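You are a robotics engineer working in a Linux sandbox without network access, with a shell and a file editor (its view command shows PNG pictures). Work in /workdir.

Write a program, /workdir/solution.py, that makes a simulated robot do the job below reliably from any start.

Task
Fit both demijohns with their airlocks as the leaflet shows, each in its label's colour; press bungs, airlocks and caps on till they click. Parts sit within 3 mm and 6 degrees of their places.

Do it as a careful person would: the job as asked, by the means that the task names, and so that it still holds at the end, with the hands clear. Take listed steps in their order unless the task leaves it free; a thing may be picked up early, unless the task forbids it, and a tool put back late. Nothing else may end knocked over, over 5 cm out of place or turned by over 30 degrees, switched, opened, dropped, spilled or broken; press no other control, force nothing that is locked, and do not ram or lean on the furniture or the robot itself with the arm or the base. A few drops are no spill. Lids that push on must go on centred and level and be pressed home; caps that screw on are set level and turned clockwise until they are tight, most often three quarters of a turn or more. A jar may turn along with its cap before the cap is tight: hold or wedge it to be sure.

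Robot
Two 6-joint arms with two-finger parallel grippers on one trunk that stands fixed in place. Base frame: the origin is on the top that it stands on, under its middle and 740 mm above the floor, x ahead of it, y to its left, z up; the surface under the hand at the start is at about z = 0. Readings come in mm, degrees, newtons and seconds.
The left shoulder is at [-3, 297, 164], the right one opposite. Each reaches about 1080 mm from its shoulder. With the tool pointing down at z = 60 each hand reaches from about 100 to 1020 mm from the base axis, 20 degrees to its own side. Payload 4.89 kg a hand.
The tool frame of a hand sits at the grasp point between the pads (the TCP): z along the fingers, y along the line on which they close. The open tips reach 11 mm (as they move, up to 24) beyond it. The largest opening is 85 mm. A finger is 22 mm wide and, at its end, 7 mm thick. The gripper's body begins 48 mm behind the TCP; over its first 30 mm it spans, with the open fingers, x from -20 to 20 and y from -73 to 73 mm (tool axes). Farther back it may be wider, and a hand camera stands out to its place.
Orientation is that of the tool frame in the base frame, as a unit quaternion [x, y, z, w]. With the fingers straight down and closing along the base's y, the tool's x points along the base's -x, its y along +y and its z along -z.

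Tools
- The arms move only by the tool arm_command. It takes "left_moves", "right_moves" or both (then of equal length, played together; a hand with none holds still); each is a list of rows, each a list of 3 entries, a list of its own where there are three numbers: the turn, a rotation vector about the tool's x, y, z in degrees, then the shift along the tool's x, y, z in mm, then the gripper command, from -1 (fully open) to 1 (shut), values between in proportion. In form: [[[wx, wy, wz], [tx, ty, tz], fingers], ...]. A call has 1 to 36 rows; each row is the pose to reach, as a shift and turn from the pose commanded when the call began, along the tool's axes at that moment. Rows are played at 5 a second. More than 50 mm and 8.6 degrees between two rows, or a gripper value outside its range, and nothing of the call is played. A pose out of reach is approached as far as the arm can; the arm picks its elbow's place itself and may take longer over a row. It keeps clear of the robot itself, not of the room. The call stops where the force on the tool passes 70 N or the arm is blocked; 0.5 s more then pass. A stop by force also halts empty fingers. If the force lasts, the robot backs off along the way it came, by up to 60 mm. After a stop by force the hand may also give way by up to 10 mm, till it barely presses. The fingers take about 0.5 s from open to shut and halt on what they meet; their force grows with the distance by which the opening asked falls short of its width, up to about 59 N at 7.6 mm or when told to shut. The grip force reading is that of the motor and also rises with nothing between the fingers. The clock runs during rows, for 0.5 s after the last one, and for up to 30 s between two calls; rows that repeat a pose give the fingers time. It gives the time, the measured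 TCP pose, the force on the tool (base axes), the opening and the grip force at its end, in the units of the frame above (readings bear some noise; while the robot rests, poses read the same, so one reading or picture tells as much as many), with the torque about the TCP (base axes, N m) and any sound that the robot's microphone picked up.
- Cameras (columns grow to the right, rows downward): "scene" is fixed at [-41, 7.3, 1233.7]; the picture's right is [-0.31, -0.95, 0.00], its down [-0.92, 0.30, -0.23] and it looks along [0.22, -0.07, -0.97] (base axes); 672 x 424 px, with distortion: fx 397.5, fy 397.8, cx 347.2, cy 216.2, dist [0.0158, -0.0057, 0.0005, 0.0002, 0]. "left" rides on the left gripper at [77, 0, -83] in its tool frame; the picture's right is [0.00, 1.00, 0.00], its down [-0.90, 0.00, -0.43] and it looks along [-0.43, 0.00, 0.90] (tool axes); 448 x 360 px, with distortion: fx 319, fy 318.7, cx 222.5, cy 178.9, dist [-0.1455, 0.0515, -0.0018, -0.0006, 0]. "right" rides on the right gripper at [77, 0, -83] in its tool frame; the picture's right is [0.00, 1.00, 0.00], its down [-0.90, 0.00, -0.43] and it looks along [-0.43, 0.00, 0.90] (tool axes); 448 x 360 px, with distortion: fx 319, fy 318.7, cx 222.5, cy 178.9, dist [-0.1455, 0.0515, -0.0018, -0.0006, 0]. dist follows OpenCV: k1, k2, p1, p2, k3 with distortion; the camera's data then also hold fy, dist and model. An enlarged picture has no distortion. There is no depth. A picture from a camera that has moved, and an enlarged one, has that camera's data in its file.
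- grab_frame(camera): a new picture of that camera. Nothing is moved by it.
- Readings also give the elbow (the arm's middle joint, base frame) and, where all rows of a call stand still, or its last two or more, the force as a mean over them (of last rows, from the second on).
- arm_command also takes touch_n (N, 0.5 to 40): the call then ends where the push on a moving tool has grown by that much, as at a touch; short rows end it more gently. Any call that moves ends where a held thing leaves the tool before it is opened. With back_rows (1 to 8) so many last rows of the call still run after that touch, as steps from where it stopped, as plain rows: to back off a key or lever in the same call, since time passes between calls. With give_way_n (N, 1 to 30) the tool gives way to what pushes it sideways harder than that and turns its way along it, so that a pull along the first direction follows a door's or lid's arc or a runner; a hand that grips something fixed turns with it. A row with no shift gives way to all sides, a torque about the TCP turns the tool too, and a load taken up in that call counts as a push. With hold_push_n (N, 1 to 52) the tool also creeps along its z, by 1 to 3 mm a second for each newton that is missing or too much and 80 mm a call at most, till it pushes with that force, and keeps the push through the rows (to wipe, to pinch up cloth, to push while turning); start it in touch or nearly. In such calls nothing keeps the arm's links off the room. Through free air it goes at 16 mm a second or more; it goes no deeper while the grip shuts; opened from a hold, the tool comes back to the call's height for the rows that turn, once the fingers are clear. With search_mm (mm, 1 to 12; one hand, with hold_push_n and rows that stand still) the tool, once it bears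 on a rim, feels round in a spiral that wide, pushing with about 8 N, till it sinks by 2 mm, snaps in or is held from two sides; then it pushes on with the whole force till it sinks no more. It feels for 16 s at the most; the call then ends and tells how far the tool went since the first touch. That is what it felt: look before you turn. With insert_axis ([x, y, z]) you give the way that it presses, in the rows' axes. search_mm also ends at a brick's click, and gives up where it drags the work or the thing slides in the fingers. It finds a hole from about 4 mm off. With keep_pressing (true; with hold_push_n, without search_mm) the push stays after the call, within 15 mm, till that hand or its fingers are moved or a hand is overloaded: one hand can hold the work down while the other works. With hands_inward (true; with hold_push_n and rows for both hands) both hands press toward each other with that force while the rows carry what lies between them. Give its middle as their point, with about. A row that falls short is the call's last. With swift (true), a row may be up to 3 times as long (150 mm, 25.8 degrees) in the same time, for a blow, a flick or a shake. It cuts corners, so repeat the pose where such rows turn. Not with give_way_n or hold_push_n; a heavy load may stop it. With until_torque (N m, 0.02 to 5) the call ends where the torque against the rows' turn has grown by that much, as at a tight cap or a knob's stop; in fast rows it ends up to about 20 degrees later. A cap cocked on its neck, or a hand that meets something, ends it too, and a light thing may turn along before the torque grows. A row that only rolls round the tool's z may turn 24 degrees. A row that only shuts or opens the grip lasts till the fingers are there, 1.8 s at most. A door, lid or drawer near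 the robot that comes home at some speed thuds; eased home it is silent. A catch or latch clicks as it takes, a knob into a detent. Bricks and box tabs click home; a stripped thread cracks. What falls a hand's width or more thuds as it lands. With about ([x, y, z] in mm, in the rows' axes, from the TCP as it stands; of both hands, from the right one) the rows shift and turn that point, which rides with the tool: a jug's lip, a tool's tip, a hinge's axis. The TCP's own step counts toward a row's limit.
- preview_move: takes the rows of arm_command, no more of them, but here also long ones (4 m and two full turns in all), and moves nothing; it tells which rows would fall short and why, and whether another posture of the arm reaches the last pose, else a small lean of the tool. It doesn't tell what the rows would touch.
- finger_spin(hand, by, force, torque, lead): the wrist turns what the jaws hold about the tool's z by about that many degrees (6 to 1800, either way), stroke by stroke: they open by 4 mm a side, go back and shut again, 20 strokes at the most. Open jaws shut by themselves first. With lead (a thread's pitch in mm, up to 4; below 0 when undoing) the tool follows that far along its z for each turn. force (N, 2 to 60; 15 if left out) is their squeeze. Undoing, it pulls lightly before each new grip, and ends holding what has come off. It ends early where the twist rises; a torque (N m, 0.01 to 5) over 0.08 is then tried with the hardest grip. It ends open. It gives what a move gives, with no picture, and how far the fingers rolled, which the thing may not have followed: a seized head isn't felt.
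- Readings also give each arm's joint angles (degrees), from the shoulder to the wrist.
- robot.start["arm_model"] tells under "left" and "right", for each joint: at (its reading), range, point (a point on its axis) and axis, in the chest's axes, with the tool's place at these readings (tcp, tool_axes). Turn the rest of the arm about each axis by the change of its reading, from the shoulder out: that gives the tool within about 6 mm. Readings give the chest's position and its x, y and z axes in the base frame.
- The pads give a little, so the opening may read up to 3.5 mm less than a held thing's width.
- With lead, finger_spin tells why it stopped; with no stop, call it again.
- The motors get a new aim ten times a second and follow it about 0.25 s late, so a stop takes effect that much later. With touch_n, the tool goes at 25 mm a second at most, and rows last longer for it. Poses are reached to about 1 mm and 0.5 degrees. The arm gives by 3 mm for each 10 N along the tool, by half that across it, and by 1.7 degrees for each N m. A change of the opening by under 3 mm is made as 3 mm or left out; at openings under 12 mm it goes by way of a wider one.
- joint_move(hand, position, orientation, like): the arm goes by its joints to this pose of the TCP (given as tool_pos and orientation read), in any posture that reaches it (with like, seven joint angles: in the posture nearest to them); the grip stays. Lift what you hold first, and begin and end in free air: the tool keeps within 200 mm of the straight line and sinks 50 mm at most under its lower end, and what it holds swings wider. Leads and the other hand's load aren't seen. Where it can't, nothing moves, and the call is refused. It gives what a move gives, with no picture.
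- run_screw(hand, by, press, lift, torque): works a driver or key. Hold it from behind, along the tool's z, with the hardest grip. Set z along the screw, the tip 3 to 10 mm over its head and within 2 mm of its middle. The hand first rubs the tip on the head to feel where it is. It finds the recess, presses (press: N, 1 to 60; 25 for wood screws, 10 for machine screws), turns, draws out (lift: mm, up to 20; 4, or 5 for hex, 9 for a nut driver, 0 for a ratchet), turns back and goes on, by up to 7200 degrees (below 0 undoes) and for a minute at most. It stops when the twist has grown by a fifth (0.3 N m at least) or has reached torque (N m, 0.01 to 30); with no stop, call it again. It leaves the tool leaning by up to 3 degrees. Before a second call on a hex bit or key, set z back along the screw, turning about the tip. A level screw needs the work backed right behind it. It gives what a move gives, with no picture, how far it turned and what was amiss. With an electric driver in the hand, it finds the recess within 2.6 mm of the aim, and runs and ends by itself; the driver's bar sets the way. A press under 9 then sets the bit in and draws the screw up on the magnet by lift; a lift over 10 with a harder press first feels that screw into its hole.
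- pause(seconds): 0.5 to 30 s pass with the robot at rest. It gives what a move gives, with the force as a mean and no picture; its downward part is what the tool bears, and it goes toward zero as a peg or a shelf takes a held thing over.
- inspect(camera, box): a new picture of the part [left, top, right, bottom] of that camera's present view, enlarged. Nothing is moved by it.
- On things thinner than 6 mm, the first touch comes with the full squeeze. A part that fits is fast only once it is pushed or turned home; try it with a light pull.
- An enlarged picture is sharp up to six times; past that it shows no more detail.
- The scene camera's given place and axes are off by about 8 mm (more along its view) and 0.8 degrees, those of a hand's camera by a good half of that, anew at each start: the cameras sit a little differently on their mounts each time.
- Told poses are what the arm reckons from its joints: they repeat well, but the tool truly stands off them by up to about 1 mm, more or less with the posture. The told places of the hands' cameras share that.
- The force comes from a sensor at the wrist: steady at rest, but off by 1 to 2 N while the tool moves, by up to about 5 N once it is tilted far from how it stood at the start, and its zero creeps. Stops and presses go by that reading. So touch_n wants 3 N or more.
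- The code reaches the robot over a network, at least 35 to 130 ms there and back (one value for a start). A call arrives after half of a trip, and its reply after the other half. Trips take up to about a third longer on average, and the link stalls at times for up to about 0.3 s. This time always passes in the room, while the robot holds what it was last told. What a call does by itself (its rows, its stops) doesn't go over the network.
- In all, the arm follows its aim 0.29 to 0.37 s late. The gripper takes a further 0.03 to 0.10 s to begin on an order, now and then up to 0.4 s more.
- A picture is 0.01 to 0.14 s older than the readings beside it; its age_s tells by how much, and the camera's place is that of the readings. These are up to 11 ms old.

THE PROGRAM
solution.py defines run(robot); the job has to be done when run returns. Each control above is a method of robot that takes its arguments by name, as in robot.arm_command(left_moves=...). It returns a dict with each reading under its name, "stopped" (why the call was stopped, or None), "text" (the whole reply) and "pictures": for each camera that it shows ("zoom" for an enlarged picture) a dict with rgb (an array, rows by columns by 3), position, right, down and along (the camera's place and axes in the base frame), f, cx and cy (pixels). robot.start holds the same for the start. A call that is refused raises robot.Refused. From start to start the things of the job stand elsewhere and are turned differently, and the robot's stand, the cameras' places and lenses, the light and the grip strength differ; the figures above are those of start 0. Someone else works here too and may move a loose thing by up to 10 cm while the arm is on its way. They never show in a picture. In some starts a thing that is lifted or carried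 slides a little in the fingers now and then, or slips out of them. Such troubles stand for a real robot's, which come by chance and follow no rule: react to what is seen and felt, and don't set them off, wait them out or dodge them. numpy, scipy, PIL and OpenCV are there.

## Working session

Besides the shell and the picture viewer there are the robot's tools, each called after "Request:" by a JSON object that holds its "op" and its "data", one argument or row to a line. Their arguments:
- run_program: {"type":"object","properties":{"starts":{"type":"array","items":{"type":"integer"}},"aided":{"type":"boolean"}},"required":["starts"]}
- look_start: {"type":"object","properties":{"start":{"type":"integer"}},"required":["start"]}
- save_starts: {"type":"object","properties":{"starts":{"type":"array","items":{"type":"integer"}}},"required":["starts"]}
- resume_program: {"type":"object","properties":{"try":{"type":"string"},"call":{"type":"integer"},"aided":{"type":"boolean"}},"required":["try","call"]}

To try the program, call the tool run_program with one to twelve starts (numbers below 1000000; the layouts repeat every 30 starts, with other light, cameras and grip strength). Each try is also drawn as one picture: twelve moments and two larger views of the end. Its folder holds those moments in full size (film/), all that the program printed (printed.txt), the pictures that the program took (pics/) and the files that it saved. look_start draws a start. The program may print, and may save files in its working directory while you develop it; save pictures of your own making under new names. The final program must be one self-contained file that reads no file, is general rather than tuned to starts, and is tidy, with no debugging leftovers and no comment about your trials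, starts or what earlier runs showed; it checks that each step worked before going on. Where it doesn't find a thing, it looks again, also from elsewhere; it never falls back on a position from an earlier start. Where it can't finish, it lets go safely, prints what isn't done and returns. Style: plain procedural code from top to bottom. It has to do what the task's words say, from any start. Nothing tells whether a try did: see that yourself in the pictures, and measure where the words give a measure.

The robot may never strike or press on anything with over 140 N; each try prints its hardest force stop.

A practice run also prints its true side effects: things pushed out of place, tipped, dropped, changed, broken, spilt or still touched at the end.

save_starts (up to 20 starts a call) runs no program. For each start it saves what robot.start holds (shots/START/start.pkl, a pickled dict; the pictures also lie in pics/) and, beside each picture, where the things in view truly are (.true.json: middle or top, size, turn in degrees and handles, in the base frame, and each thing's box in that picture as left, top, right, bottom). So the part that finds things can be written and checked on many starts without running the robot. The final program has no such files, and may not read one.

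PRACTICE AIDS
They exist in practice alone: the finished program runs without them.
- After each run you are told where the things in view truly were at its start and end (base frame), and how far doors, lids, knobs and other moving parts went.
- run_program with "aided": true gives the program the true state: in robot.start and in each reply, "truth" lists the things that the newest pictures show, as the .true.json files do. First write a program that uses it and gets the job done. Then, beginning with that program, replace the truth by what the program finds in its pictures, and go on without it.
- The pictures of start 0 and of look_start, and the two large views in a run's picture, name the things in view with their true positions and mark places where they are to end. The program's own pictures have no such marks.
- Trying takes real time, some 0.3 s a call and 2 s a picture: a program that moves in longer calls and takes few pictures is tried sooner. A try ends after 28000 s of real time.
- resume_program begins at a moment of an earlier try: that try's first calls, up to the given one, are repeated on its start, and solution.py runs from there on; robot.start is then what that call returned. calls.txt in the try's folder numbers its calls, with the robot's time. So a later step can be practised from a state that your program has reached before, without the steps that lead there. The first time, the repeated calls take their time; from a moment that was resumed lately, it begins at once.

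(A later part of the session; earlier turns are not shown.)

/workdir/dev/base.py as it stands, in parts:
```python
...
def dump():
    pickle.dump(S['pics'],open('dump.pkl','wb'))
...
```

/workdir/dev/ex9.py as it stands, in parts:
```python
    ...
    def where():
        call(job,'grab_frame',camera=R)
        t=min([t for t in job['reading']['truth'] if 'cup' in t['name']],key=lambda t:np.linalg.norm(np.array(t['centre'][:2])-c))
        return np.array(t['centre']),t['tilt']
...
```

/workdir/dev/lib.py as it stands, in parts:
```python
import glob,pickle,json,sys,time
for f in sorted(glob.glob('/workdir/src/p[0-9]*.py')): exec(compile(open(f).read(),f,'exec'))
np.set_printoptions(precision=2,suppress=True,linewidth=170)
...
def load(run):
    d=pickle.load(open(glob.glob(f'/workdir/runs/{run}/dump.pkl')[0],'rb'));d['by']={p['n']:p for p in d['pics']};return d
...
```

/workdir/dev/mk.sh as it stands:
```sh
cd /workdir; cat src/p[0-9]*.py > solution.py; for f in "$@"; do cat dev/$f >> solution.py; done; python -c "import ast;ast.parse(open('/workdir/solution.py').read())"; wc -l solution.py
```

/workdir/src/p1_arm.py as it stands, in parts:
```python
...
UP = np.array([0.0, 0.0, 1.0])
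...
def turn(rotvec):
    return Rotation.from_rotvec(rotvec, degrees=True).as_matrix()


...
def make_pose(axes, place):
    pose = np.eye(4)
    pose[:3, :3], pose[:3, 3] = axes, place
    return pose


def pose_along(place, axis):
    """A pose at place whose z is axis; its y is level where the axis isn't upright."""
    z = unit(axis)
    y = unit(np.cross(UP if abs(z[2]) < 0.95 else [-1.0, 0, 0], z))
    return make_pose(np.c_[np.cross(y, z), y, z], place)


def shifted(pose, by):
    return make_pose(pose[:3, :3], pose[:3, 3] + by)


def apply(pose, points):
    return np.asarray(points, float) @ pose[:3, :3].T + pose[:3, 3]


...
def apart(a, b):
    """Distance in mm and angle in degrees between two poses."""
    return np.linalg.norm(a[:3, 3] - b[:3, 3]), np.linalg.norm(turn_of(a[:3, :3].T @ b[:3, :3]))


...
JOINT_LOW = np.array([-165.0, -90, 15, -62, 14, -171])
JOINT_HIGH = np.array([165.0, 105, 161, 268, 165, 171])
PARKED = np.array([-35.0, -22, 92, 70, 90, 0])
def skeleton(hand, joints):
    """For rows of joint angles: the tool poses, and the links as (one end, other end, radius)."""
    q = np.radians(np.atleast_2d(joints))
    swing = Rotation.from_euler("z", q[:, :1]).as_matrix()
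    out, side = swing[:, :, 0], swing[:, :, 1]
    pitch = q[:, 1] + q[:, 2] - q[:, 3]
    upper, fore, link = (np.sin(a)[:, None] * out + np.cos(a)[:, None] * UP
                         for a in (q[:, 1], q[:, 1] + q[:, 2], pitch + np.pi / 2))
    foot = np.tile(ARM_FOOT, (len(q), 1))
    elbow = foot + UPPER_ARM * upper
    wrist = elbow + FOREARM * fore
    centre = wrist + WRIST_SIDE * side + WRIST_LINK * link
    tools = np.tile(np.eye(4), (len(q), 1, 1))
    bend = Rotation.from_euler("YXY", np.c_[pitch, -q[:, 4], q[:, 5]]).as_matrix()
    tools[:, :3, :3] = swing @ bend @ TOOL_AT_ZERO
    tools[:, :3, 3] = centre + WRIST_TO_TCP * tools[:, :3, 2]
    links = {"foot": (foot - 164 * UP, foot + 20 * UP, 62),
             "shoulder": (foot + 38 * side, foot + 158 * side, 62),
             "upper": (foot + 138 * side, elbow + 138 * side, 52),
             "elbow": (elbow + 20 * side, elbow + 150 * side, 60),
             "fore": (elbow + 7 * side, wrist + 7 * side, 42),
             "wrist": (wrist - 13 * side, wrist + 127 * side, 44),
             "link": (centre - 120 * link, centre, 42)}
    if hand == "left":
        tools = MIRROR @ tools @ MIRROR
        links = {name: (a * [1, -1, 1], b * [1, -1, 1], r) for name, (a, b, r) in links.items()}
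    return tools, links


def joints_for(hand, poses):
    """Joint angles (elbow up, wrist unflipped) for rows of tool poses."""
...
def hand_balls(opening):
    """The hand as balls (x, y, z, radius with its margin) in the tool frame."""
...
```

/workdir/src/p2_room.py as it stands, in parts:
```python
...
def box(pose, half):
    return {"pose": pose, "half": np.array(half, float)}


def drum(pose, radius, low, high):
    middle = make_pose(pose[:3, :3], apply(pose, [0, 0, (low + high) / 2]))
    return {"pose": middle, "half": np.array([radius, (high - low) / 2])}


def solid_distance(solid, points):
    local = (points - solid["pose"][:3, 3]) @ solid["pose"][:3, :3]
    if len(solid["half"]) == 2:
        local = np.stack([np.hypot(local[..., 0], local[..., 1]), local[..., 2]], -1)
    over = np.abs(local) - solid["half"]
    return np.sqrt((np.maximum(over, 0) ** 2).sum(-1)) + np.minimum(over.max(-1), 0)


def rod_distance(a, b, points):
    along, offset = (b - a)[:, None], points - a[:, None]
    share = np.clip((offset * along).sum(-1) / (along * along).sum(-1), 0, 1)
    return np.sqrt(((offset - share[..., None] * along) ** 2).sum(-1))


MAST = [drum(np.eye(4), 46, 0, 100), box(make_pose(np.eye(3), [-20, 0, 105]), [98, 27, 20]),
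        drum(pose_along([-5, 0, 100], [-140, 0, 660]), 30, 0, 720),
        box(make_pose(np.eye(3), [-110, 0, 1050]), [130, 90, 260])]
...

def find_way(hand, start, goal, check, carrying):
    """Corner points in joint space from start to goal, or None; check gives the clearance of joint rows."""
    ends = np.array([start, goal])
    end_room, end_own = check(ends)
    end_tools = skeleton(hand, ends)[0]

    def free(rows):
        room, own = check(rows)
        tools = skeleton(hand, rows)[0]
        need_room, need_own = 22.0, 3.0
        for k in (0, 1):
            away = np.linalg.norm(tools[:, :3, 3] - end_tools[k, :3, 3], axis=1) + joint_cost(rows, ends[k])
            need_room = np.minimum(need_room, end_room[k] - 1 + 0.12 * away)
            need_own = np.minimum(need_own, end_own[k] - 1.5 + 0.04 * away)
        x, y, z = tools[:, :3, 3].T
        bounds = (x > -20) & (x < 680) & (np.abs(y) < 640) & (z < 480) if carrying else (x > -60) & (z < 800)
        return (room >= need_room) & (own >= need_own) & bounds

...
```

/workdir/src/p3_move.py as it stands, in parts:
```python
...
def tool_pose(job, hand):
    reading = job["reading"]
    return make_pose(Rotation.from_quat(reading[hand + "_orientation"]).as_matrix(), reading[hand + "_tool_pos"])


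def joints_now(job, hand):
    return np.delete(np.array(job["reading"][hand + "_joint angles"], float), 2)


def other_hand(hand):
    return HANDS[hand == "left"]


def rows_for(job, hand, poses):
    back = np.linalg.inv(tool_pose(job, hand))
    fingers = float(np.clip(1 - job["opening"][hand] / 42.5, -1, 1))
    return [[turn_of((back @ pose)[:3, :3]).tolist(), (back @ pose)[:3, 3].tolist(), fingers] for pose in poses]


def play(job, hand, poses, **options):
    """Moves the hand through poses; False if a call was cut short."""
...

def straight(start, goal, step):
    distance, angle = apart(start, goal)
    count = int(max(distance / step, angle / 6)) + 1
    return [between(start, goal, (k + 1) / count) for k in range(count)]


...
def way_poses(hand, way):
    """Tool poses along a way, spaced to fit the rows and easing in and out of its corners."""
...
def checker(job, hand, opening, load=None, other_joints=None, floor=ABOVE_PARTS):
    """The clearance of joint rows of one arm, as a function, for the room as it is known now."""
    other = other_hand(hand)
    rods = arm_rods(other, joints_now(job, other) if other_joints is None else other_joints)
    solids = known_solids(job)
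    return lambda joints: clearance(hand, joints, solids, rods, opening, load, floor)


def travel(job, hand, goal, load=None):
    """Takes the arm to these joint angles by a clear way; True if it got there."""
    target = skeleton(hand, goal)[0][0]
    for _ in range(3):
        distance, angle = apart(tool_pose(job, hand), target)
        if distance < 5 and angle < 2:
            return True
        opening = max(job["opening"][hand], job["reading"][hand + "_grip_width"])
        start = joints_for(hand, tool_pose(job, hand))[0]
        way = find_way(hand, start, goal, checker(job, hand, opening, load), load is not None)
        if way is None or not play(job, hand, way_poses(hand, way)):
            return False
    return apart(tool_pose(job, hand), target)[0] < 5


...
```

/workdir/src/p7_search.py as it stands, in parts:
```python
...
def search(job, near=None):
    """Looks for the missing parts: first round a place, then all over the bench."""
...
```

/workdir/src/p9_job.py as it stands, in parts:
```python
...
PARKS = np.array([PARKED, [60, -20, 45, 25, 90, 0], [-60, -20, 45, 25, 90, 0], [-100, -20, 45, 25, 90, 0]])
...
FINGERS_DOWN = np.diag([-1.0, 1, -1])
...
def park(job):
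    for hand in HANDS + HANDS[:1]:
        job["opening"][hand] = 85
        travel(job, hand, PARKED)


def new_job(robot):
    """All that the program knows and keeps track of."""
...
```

```bash
cd /workdir; cat > dev/t12.py <<'E'

import time, pickle, re
np.set_printoptions(precision=1, suppress=True, linewidth=200)
def run(robot):
    job = new_job(robot); park(job); job["tall"] = []
    rng = np.random.default_rng(1); out = []
    for hand, parked in (("right", 0), ("left", 0), ("left", 3), ("left", 1), ("left", 2)):
        travel(job, other_hand(hand), PARKS[parked]); n = 0; t0 = time.time()
        while n < (300 if parked == 0 else 150) and time.time() - t0 < 200:
            centre = np.array([60, -420.0, 0]) if rng.random() < 0.8 else np.zeros(3)
            a = rng.uniform(-0.6, 2.2) if centre[1] else rng.uniform(-2, 2); r = rng.uniform(90, 230) - 30 * (centre[1] == 0)
            place = centre + [r * np.cos(a), r * np.sin(a), rng.uniform(15, 35)]
            az = rng.uniform(0, 360)
            tool = make_pose(turn([0, 0, az]) @ turn([0, rng.uniform(0, 55), 0]) @ turn([0, 0, rng.uniform(0, 360)]) @ FINGERS_DOWN, place)
            path = [shifted(tool, u * UP - b * tool[:3, 2]) for u, b in zip(np.linspace(140, 0, 21), np.linspace(45, 0, 21))]
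            q = joints_for(hand, path); check = checker(job, hand, 85, floor=-50); room, own = check(q)
            if room[0] < 10 or own[0] < 6 or np.abs(np.diff(q, axis=0)).max() > 15 or min(own.min(), room.min()) > 35: continue
            if (np.minimum(q - JOINT_LOW, JOINT_HIGH - q).min() < 0): continue
            start = joints_for(hand, tool_pose(job, hand))[0]
            way = find_way(hand, start, q[0], check, False)
            if way is None: continue
            k = 14 // (len(way) - 1)
            lead = [p for a_, b_ in zip(way, way[1:]) for p in skeleton(hand, np.linspace(a_, b_, k + 1)[1:])[0]]
            try: r = robot.preview_move(**{hand + "_moves": rows_for(job, hand, lead + path[1:])})
            except robot.Refused as e: print(e); continue
            m = re.search(r"short: row (\d+)", r["text"])
            out.append(dict(hand=hand, other=joints_now(job, other_hand(hand)), q=q, first=None if not m else int(m.group(1)) - len(lead), text=r["text"])); n += 1
        print(hand, parked, n, time.time() - t0)
    pickle.dump(out, open("prev.pkl", "wb"))
E
sh dev/mk.sh t12.py
```

```text
1641 solution.py
```

Request:
{"op": "run_program", "data": {
  "starts": [10],
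  "aided": true
}}

```text
start 10: the program ran to its end; ended at 178 s after 1055 calls; force stops 0; side effects: none; picture: runs/024_start10/film.png
truly, at the start (base frame, mm): bubble cup middle [210.0, 110.0, 18.0], turned -74.0 degrees; bubble cup middle [167.0, 278.0, 18.0], turned -49.0 degrees; red bung middle [288.0, 313.0, 15.0], turned -63.0 degrees; red airlock cap middle [502.0, -120.0, 6.0], turned 60.0 degrees; green bung middle [466.0, 4.0, 15.0], turned -101.0 degrees; green airlock middle [199.0, -216.0, 18.0], turned 12.0 degrees; green airlock cap middle [438.0, -329.0, 6.0], turned -165.0 degrees; airlock leaflet middle [565.0, 365.0, 133.0], turned -102.0 degrees; airlock block middle [310.0, -330.0, 14.0], turned -90.0 degrees; bung block middle [310.0, 190.0, 10.0], turned -90.0 degrees
truly, at the end (base frame, mm): red bung middle [288.0, 313.0, 15.0], turned -63.0 degrees; red airlock middle [71.0, -286.0, 18.0], turned -84.0 degrees; red airlock cap middle [502.0, -120.0, 6.0], turned 60.0 degrees; green bung middle [466.0, 4.0, 15.0], turned -101.0 degrees; green airlock cap middle [438.0, -329.0, 6.0], turned -165.0 degrees; airlock leaflet middle [565.0, 365.0, 133.0], turned -102.0 degrees
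right 0 300 66.528395652771
left 0 300 87.61406707763672
left 3 150 60.96732449531555
left 1 150 29.815078496932983
left 2 150 59.81690168380737
```

```bash
cd /workdir; cat > dev/s1.py <<'E'
exec(open('/workdir/dev/lib.py').read())
import re,collections
D=pickle.load(open('/workdir/runs/024_start10/prev.pkl','rb'))
print(collections.Counter((d['hand'],re.search(r"\(row \d+: ([^;]*)",d['text']).group(1) if d['first'] is not None else 'ok') for d in D))
def nearest(hand,q,other):
    tools,links=skeleton(hand,q);balls=hand_balls(85);pts=apply(tools[0],balls[:,:3])[None];o=[]
    names=['f']*(len(balls)-9)+['b112','b140','b170','b205','b242','b268','cam','cam2','plug']
    rad=balls[:,3]
    tg={'own_'+k:links[k] for k in('foot','shoulder','upper','fore')}
    for k,v in skeleton(other_hand(hand),other)[1].items(): tg['oth_'+k]=v
    for k,(a,b,r) in tg.items():
        g=rod_distance(a,b,pts)[0]-rad-r;o.append((g.min(),k,names[g.argmin()]))
        for n in('link','wrist','fore'):
            if k=='own_fore' or (n=='fore' and k.startswith('own')):continue
            c,d_,s=links[n];g=rod_distance(a,b,(c+np.linspace(0,1,12)[:,None]*(d_-c))[None])[0]-s-r;o.append((g.min(),k,n))
    for i,s in enumerate(MAST):
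        g=solid_distance(s,pts[0])-rad;o.append((g.min()+20,f'mast{i}',names[g.argmin()]))
    return sorted(o)
if __name__=='__main__':
  B=collections.defaultdict(list);OK=collections.defaultdict(list)
  for d in D:
    if d['first'] is not None and d['first']<=0: continue
    if d['first'] is None:
        o=min(nearest(d['hand'],q,d['other'])[0] for q in d['q'][::4]);OK[o[1:]].append(o[0])
    else:
        o=nearest(d['hand'],d['q'][d['first']],d['other'])[0];B[o[1:]].append(o[0])
  for k in sorted(set(B)|set(OK)): print(k,'fail',len(B[k]),np.percentile(B[k],[0,50,90,100]).round() if B[k] else '','ok',len(OK[k]),np.percentile(OK[k],[0,10,50]).round() if OK[k] else '')
  print(sum(d['first'] is not None and d['first']<=0 for d in D))
E
python dev/s1.py
```

```text
Counter({('left', 'ok'): 397, ('left', 'joint 6 at its end (1 is at the shoulder)'): 196, ('right', 'ok'): 185, ('left', "the arm would meet the robot's body"): 101, ('right', "the arm would meet the robot's body"): 63, ('right', 'joint 6 at its end (1 is at the shoulder)'): 52, ('left', 'the arm would meet the other arm'): 47, ('left', 'joint 3 at its end (1 is at the shoulder)'): 6, ('left', "the arm can't take that pose from this posture"): 3})
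('mast0', 'cam') fail 4 [-7. 25. 43. 46.] ok 9 [14. 17. 41.]
('mast0', 'f') fail 16 [-5.  7. 22. 28.] ok 15 [12. 14. 25.]
('mast0', 'plug') fail 0  ok 18 [-0.  2. 42.]
('mast1', 'b112') fail 3 [-13.  -5.  -1.  -1.] ok 8 [-16. -14.  -2.]
('mast1', 'b140') fail 0  ok 5 [-13.  -8.   9.]
('mast1', 'b170') fail 0  ok 3 [ 9. 11. 20.]
('mast1', 'b205') fail 0  ok 1 [36. 36. 36.]
('mast1', 'cam') fail 3 [-19. -16. -13. -13.] ok 80 [-20.  -8.  23.]
('mast1', 'f') fail 55 [-18.  -3.   7.  23.] ok 105 [-18.   1.  23.]
('mast1', 'plug') fail 3 [-25. -22. -12. -10.] ok 28 [-26.  -9.  13.]
('mast2', 'b242') fail 1 [43. 43. 43. 43.] ok 0 
('mast2', 'b268') fail 2 [55. 62. 67. 68.] ok 11 [30. 31. 47.]
('mast2', 'cam') fail 5 [1. 4. 5. 5.] ok 1 [8. 8. 8.]
('mast2', 'f') fail 1 [11. 11. 11. 11.] ok 0 
('mast2', 'plug') fail 0  ok 3 [34. 34. 35.]
('oth_elbow', 'b268') fail 0  ok 13 [36. 37. 42.]
('oth_elbow', 'wrist') fail 0  ok 1 [42. 42. 42.]
('oth_foot', 'cam') fail 8 [-13.   2.  13.  28.] ok 9 [11. 18. 41.]
('oth_foot', 'f') fail 13 [13. 28. 30. 34.] ok 23 [33. 40. 48.]
('oth_foot', 'plug') fail 2 [ 0.  5.  9. 10.] ok 8 [24. 33. 39.]
('oth_shoulder', 'b242') fail 1 [21. 21. 21. 21.] ok 1 [27. 27. 27.]
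('oth_shoulder', 'b268') fail 0  ok 1 [22. 22. 22.]
('oth_shoulder', 'cam') fail 21 [-9.  4. 16. 27.] ok 9 [16. 18. 28.]
('oth_shoulder', 'f') fail 7 [10. 17. 20. 21.] ok 16 [22. 24. 36.]
('oth_shoulder', 'link') fail 3 [ 2. 16. 18. 18.] ok 11 [ 1. 12. 20.]
('oth_shoulder', 'plug') fail 1 [5. 5. 5. 5.] ok 4 [17. 21. 35.]
('oth_upper', 'b268') fail 1 [22. 22. 22. 22.] ok 2 [40. 40. 42.]
('oth_upper', 'cam') fail 1 [15. 15. 15. 15.] ok 4 [41. 41. 46.]
('oth_upper', 'f') fail 0  ok 3 [55. 55. 57.]
('oth_upper', 'link') fail 1 [8. 8. 8. 8.] ok 0 
('oth_upper', 'plug') fail 0  ok 4 [39. 40. 44.]
('own_foot', 'f') fail 9 [20. 28. 40. 40.] ok 6 [42. 45. 55.]
('own_foot', 'wrist') fail 3 [24. 28. 29. 29.] ok 0 
('own_fore', 'b170') fail 0  ok 6 [58. 59. 65.]
('own_fore', 'b205') fail 0  ok 14 [68. 69. 71.]
('own_fore', 'b242') fail 0  ok 4 [76. 76. 76.]
('own_fore', 'b268') fail 2 [59. 66. 72. 73.] ok 21 [58. 61. 64.]
('own_fore', 'cam') fail 0  ok 14 [24. 26. 49.]
('own_fore', 'f') fail 0  ok 2 [31. 33. 41.]
('own_fore', 'plug') fail 0  ok 7 [27. 32. 42.]
('own_shoulder', 'cam') fail 6 [ 5. 10. 18. 19.] ok 28 [ 7. 14. 36.]
('own_shoulder', 'f') fail 15 [12. 18. 23. 27.] ok 33 [22. 29. 47.]
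('own_shoulder', 'link') fail 2 [25. 26. 27. 27.] ok 1 [37. 37. 37.]
('own_shoulder', 'plug') fail 1 [22. 22. 22. 22.] ok 1 [28. 28. 28.]
('own_upper', 'link') fail 14 [20. 25. 26. 29.] ok 49 [22. 28. 39.]
264
```

```bash
cd /workdir; cat > dev/s2.py <<'E'
exec(open('/workdir/dev/lib.py').read())
import re,collections
D=pickle.load(open('/workdir/runs/024_start10/prev.pkl','rb'))
S=[]
for d in D:
    if d['first'] is not None and (d['first']<=0 or 'would meet' not in d['text']): continue
    n=21 if d['first'] is None else d['first']
    S+=[(d['hand'],d['q'][k],d['other'],1) for k in sorted({max(n-1,0),max(n-4,0),n//2,0})]
    if d['first'] is not None: S.append((d['hand'],d['q'][n],d['other'],-1))
T=np.array([skeleton(h,q)[0][0] for h,q,o,y in S]);Y=np.array([s[3] for s in S])
own=[skeleton(h,q)[1] for h,q,o,y in S];oth=[skeleton(other_hand(h),o)[1] for h,q,o,y in S]
def st(L,k): return np.vstack([l[k][0] for l in L]),np.vstack([l[k][1] for l in L])
O={k:st(own,k) for k in own[0]};X={k:st(oth,k) for k in own[0]}
P0=dict(z0=-20,R0=40,z1=-110,R1=45,cx=80,cz=-95,Rc=25,foot=75,sh=70,up=60,link=42,wrist=44,d0=46,bx=98,by=27,bz=20,bzc=105,pole=30,fy=0,low=0)
def gaps(p):
    loc=np.array([[0,p['fy'],p['z0']],[0,-p['fy'],p['z0']],[0,0,(p['z0']+p['z1'])/2],[0,0,p['z1']],[0,0,-170],[0,0,-230],[0,0,-268],[p['cx'],0,p['cz']]])
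    rad=np.array([p['R0'],p['R0'],(p['R0']+p['R1'])/2,p['R1'],p['R1'],p['R1'],p['R1'],p['Rc']]+[p['link']]*3+[p['wrist']]*3)
    pts=loc@T[:,:3,:3].transpose(0,2,1)+T[:,None,:3,3]
    for k in('link','wrist'): pts=np.hstack([pts,O[k][0][:,None]+np.linspace(0,1,3)[:,None]*(O[k][1]-O[k][0])[:,None]])
    G={}
    for nm,L in(('own',O),('oth',X)):
        for k,r in(('foot',p['foot']),('shoulder',p['sh']),('upper',p['up'])): G[nm+k]=(rod_distance(*L[k],pts)-rad-r).min(1)
    for i,s in enumerate([drum(np.eye(4),p['d0'],0,100),box(make_pose(np.eye(3),[-20,0,p['bzc']]),[p['bx'],p['by'],p['bz']]),drum(pose_along([-5,0,100],[-140,0,660]),p['pole'],0,720)]):
        G[f'mast{i}']=(solid_distance(s,pts)-rad).min(1)
    return G
K=list(P0);x0=np.array([P0[k] for k in K],float)
def res(x): return np.r_[np.maximum(1-Y*np.min(list(gaps(dict(zip(K,x))).values()),0),0)*np.where(Y<0,2,1),0.08*(x-x0)]
x=least_squares(res,x0,loss='soft_l1',diff_step=None,x_scale=10).x;p=dict(zip(K,x.round(1)));print({k:float(v) for k,v in p.items()})
G=gaps(p);names=list(G);g=np.array(list(G.values()));m=g.min(0);w=g.argmin(0)
for i,n in enumerate(names):
    f=m[(w==i)&(Y<0)];o=m[(w==i)&(Y>0)]
    print(n,len(f),np.percentile(f,[0,50,90,100]).round() if len(f) else '',len(o),np.percentile(o,[0,2,10]).round() if len(o) else '')
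E
python dev/s2.py
```

```text
{'z0': -17.7, 'R0': 12.6, 'z1': -114.0, 'R1': 30.7, 'cx': 76.2, 'cz': -99.1, 'Rc': 4.1, 'foot': 101.3, 'sh': 70.0, 'up': 96.9, 'link': 24.0, 'wrist': 34.4, 'd0': 45.8, 'bx': 128.1, 'by': 92.6, 'bz': -18.2, 'bzc': 94.0, 'pole': 34.6, 'fy': 45.4, 'low': 0.0}
ownfoot 24 [-11.  -1.   8.  14.] 261 [-9. -2.  4.]
ownshoulder 0  0 
ownupper 31 [-7. -2.  2.  7.] 516 [-5.  0.  6.]
othfoot 34 [-26.  -2.   4.  16.] 365 [-20. -10.   1.]
othshoulder 0  0 
othupper 25 [-18.  -4.   3.  16.] 365 [-16.  -5.   3.]
mast0 51 [-13.  -2.   4.   9.] 161 [-13.  -7.  -3.]
mast1 18 [-2.  1.  6.  7.] 858 [-7. -1.  5.]
mast2 21 [-8. -2.  3.  6.] 601 [-5.  0. 10.]
```

```bash
cd /workdir; cp -r src src_v1; python - <<'E'
import re
def sub(f,a,b,n=1):
    s=open('/workdir/src/'+f).read();assert s.count(a)>=1,(f,a);assert n==0 or s.count(a)==n,(f,a,s.count(a));open('/workdir/src/'+f,'w').write(s.replace(a,b))
sub('p1_arm.py','foot + 20 * UP, 62)','foot + 8 * UP, 74)')
sub('p2_room.py','def find_way(hand, start, goal, check, carrying):','def find_way(hand, start, goal, check, carrying, own_margin):')
sub('p2_room.py','need_room, need_own = 22.0, 3.0','need_room, need_own = 22.0, own_margin')
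sub('p2_room.py','''    end_tools = skeleton(hand, ends)[0]
''','''    end_tools = skeleton(hand, ends)[0]
    if end_own[1] < -4:
        return None
''')
s=open('src/p3_move.py').read()
i=s.index('def travel(')
s=s[:i]+'''def stands_at(job, hand, joints):
    distance, angle = apart(tool_pose(job, hand), skeleton(hand, joints)[0][0])
    return distance < 5 and angle < 2


def travel(job, hand, goal, load=None):
    """Takes the arm to these joint angles by a clear way; True if it got there."""
    for own_margin in (3, 12, 24):
        if stands_at(job, hand, goal):
            break
        opening = max(job["opening"][hand], job["reading"][hand + "_grip_width"])
        start = joints_for(hand, tool_pose(job, hand))[0]
        way = find_way(hand, start, goal, checker(job, hand, opening, load), load is not None, own_margin)
        if way is None:
            break
        if not play(job, hand, way_poses(hand, way)) and (load is not None or not lost_hold(job)):
            break
    return stands_at(job, hand, goal)


def reach(job, hand, goal, other_joints=PARKED):
    """Takes the other arm out of the way, to other_joints, and this one to goal."""
    if not travel(job, other_hand(hand), other_joints):
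        if not (travel(job, hand, PARKED) and travel(job, other_hand(hand), other_joints)):
            return False
    return travel(job, hand, goal)
'''
s=s.replace('''def straight(start, goal, step):''','''def lost_hold(job):
    """Whether the last call was cut short because the hand came away from a thing that it touched."""
    return "left the tool" in (job["reading"].get("stopped") or "")


def straight(start, goal, step):''')
open('src/p3_move.py','w').write(s)
E
grep -n "def glide" -A6 src/p3_move.py; grep -n "lost\|left the tool" runs/022_start*/printed.txt | cut -c1-170 | awk -F'stopped in' '{print $2}' | sed 's/row [0-9]*//' | sort | uniq -c
```

```text
56:def glide(job, hand, goal, step=25, **options):
57-    """A straight move; True if the hand got there."""
58-    done = play(job, hand, straight(tool_pose(job, hand), goal, step) + [goal], **options)
59-    distance, angle = apart(tool_pose(job, hand), goal)
60-    return done and distance < 4 and angle < 2
61-
62-
      1   (left hand): the held thing left the tool; the commanded pose is now the measured one ['hear
      1   (left hand): the held thing left the tool; the commanded pose is now the measured one ['heard:
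      2   (left hand): the held thing left the tool; the commanded pose is now the measured one []
      1   (right hand): the held thing left the tool; the commanded pose is now the measured one ['hea
      1   (right hand): the held thing left the tool; the commanded pose is now the measured one ['hear
     12   (right hand): the held thing left the tool; the commanded pose is now the measured one []
```

```bash
cd /workdir; cut -c1-230 runs/022_start4/printed.txt | grep -v "travel FAILED" | sed -n '1,14p;38,100p'
```

```text
[  54.0]  learn_bench True necks [array([318., 113., 198.]), array([318., -57., 198.])] low [array([318.,  28.]), array([308., 292.]), array([ 310., -230.])] spots 68 #23 cpu 6.8
[  62.4]    label_tints [711.9   0. ] #25 cpu 0.0
[  64.5]    label_tints [  0.  562.8] #27 cpu 0.0
[  64.5]  read_labels True {'red': array([318., 113., 198.]), 'green': array([318., -57., 198.])} #27 cpu 0.2
[  70.5]  recognise green cap [196.3 -77.1   6. ] tilt 0 hd 0 m [88. 86.] err [ 0.3 -0.1  0. ] Ttilt 0 #31 cpu 0.7
[  79.6]  recognise red airlock [ 449.  -175.2   18.2] tilt 90 hd -19 m [88. 84.] err [ 0.  -1.2  0.2] Ttilt 90 #35 cpu 0.7
[  88.6]  recognise green airlock [ 340.9 -165.7   18.2] tilt 90 hd -0 m [86. 86.] err [-0.1  0.3  0.2] Ttilt 90 #39 cpu 0.9
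[ 100.7]  recognise green bung [272.  392.4  15.1] tilt 0 hd 0 m [93. 92.] err [-0.  -0.6  0.1] Ttilt 0 #43 cpu 0.6
[ 110.1]  recognise red bung [409.5 430.5  15.1] tilt 0 hd 0 m [95. 97.] err [0.5 0.5 0.1] Ttilt 0 #47 cpu 0.5
[ 120.5]  recognise red cap [ 318.2 -323.2    6. ] tilt 0 hd 0 m [84. 91.] err [ 0.2 -0.2  0. ] Ttilt 0 #51 cpu 0.6
[ 131.8]  recognise None cup [184.8 211.8  18. ] tilt 0 hd 0 m [119.  76.] err [-1.2 -1.2  0. ] Ttilt 0 #55 cpu 0.7
[ 140.6]  recognise None cup [497.8 252.5  10.5] tilt 90 hd 96 m [136. 134.] err [44.8 -8.5 -7.5] Ttilt 0 #59 cpu 0.7
[ 140.6]  fit > red bung
[ 140.6]    choose_plan left cost 3.2 direct True grip [ 0.  0. 26.] pitch 0.0 open 62 lean 0 park -35.0 #59 cpu 0.6
[ 245.3]  fit === green bung True #108 cpu 1.1
[ 245.3]  fit > red airlock
[ 245.3]    choose_plan right cost 4.8 direct True grip [18.   0.  33.5] pitch -45.0 open 56 lean 45 park -35.0 #108 cpu 0.3
[ 254.8]    circles_centre [320.5 114.7 212. ] d [1. 0. 0.] plain 0.62 r19 #111 cpu 0.0
[ 258.4]      still_there True [ 449.2 -174.3   18.2] tilt 90 hd -19 m 0.92/1084 err [ 0.2 -0.3  0.2] Ttilt 90 #113 cpu 0.0
[ 263.9]      still_there True [ 449.3 -174.    18.2] tilt 90 hd -19 m 0.96/1081 err [0.3 0.  0.2] Ttilt 90 #115 cpu 0.0
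[ 267.2]        !! call 117 stopped in row 5 (right hand): the held thing left the tool; the commanded pose is now the measured one []
[ 267.2]      follow SHORT [-23.    7.4 -54.9] [-0.1, -1.5, -0.4] #117 cpu 0.0
[ 267.2]      grip_seen LOST (29.1, 0.0) #117 cpu 0.0
[ 267.2]    pick_up None #117 cpu 0.1
[ 267.2]    search > near [ 449.  -175.2   18.2] missing [('airlock', 'red')]
[ 280.9]      recognise red airlock [ 459.2 -183.9   18.2] tilt 90 hd -21 m [84. 95.] err [0.2 0.1 0.2] Ttilt 90 #125 cpu 0.7
[ 280.9]    search missing [] #125 cpu 1.8
[ 280.9]    choose_plan right cost 4.3 direct True grip [18.   0.  33.5] pitch -45.0 open 56 lean 45 park -35.0 #125 cpu 0.3
[ 285.3]      still_there True [ 459.  -183.4   18.2] tilt 90 hd -21 m 0.94/1083 err [0.  0.6 0.2] Ttilt 90 #127 cpu 0.0
[ 290.7]      still_there True [ 459.3 -183.6   18.2] tilt 90 hd -21 m 0.96/1079 err [0.3 0.4 0.2] Ttilt 90 #129 cpu 0.0
[ 295.1]      grip_seen [18.3 -0.  33.6] pitch -45.3 -> [18.3 -0.  33.6] pitch -45.3 w (36.0, 38.8) m 0.97/1031 tilt 90 err [1.2 0.  0.5] Ttilt 90 #132 cpu 0.0
[ 299.9]      grip_seen [18.3 -0.  33.6] pitch -45.3 -> [18.3 -0.  33.6] pitch -45.3 w (36.0, 38.2) m 1.20/691 tilt 0 err [-0.1 -0.6  1.3] Ttilt 0 #134 cpu 0.0
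[ 306.0]      lower above 17.9 w 36.0 F [-0.5, 1.6, 1.0] #137 cpu 0.0
[ 314.0]      !! call 138 stopped in row 3 (right hand): it sank and bears again, or is held from two sides; the commanded pose is now t []
[ 314.0]      SEARCH clock: 314.0 | left_tool_pos: [391.0, 487.7, 449.1] | left_orientation: [-0.301, 0.954, 0.0, -0.001] | left_contact_force: [-0.2, -0.6, 0.2] | left_mean force: [0.06, -0.57, -0.02] | left_wrist_torque: [0.11, 
[ 325.3]      lower above 0.9 w 27.6 F [0.4, 0.7, 1.2] #143 cpu 0.0
[ 335.0]      !! call 148  ['heard: snap']
[ 336.3]      !! call 149 stopped in row 4 (right hand): the held thing left the tool; the commanded pose is now the measured one []
[ 336.3]    press_home True #149 cpu 0.1
[ 336.3]  fit === red airlock True #149 cpu 2.9
[ 336.3]  fit > green airlock
[ 336.3]    choose_plan right cost 75.2 direct True grip [16.5  0.  42.5] pitch -45.0 open 41 lean 47 park -35.0 #149 cpu 1.2
[ 339.7]    circles_centre [319.6 -54.6 212. ] d [0.4 0.7 0. ] plain 0.49 r19 #151 cpu 0.0
[ 344.1]      still_there True [ 341.2 -165.8   18.2] tilt 90 hd -0 m 0.97/1086 err [0.2 0.2 0.2] Ttilt 90 #153 cpu 0.0
[ 349.3]      follow SHORT [ 0.2 -0.2  8.4] [0.4, -1.0, 0.9] #154 cpu 0.0
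[ 349.3]      still_there True [ 341.4 -165.5   18.2] tilt 90 hd 0 m 0.99/1069 err [0.4 0.5 0.2] Ttilt 90 #155 cpu 0.0
[ 352.2]    pick_up None #156 cpu 0.1
[ 352.2]    search > near [ 340.9 -165.7   18.2] missing [('airlock', 'green')]
[ 368.4]      recognise green airlock [ 341.1 -165.7   17.5] tilt 90 hd -0 m [90. 88.] err [ 0.1  0.3 -0.5] Ttilt 90 #164 cpu 0.8
[ 368.4]    search missing [] #164 cpu 2.4
[ 368.4]    choose_plan NONE #164 cpu 0.7
[ 368.4]    search > near [ 341.1 -165.7   17.5] missing [('airlock', 'green')]
[ 384.5]      recognise green airlock [ 340.3 -165.9   18.2] tilt 90 hd -0 m [86. 73.] err [-0.7  0.1  0.2] Ttilt 90 #172 cpu 0.6
[ 384.5]    search missing [] #172 cpu 1.6
[ 384.5]    choose_plan left cost 76.9 direct True grip [16.5  0.  42.5] pitch -45.0 open 41 lean 47 park -35.0 #172 cpu 1.1
[ 395.5]      still_there True [ 340.6 -166.    18.2] tilt 90 hd -0 m 0.95/1101 err [-0.4 -0.   0.2] Ttilt 90 #175 cpu 0.0
[ 400.7]      follow SHORT [ 0.4 -0.2  7.7] [2.1, -0.2, 3.2] #176 cpu 0.0
[ 400.7]      still_there True [ 340.7 -166.    18.2] tilt 90 hd -0 m 0.99/1081 err [-0.3  0.   0.2] Ttilt 90 #177 cpu 0.0
[ 403.6]    pick_up None #178 cpu 0.2
[ 403.6]    search > near [ 340.3 -165.9   18.2] missing [('airlock', 'green')]
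[ 417.7]      recognise green airlock [ 340.1 -166.4   17.7] tilt 91 hd -1 m [90. 88.] err [-0.9 -0.4 -0.3] Ttilt 90 #186 cpu 0.8
[ 417.7]    search missing [] #186 cpu 2.0
[ 417.7]    choose_plan NONE #186 cpu 0.8
[ 417.7]    search > near [ 340.1 -166.4   17.7] missing [('airlock', 'green')]
[ 434.8]      recognise green airlock [ 339.5 -166.4   18.2] tilt 90 hd -0 m [87. 86.] err [-1.5 -0.4  0.2] Ttilt 90 #194 cpu 0.8
[ 434.8]    search missing [] #194 cpu 2.0
[ 434.8]    choose_plan right cost 81.4 direct True grip [ 9.   0.  30.5] pitch -60.0 open 41 lean 33 park -35.0 #194 cpu 1.5
[ 448.2]      still_there True [ 341.3 -165.6   18.2] tilt 90 hd -0 m 0.99/1153 err [0.3 0.4 0.2] Ttilt 90 #197 cpu 0.0
[ 453.7]      follow SHORT [ 0.3 -0.3  6.2] [-0.2, -1.9, 1.1] #198 cpu 0.0
[ 453.7]      still_there True [ 341.3 -165.5   18.2] tilt 90 hd -0 m 1.01/1213 err [0.3 0.5 0.2] Ttilt 90 #199 cpu 0.0
[ 456.6]    pick_up None #200 cpu 0.6
[ 456.6]    search > near [ 339.5 -166.4   18.2] missing [('airlock', 'green')]
[ 468.5]      recognise green airlock [ 340.9 -165.3   18.2] tilt 90 hd -0 m [88. 79.] err [-0.1  0.7  0.2] Ttilt 90 #208 cpu 0.7
[ 468.5]    search missing [] #208 cpu 1.7
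[ 468.5]    choose_plan NONE #208 cpu 1.0
[ 468.5]    search > near [ 340.9 -165.3   18.2] missing [('airlock', 'green')]
[ 484.4]      recognise green airlock [ 340.  -165.6   18.2] tilt 90 hd -1 m [87. 79.] err [-1.   0.4  0.2] Ttilt 90 #216 cpu 0.8
```

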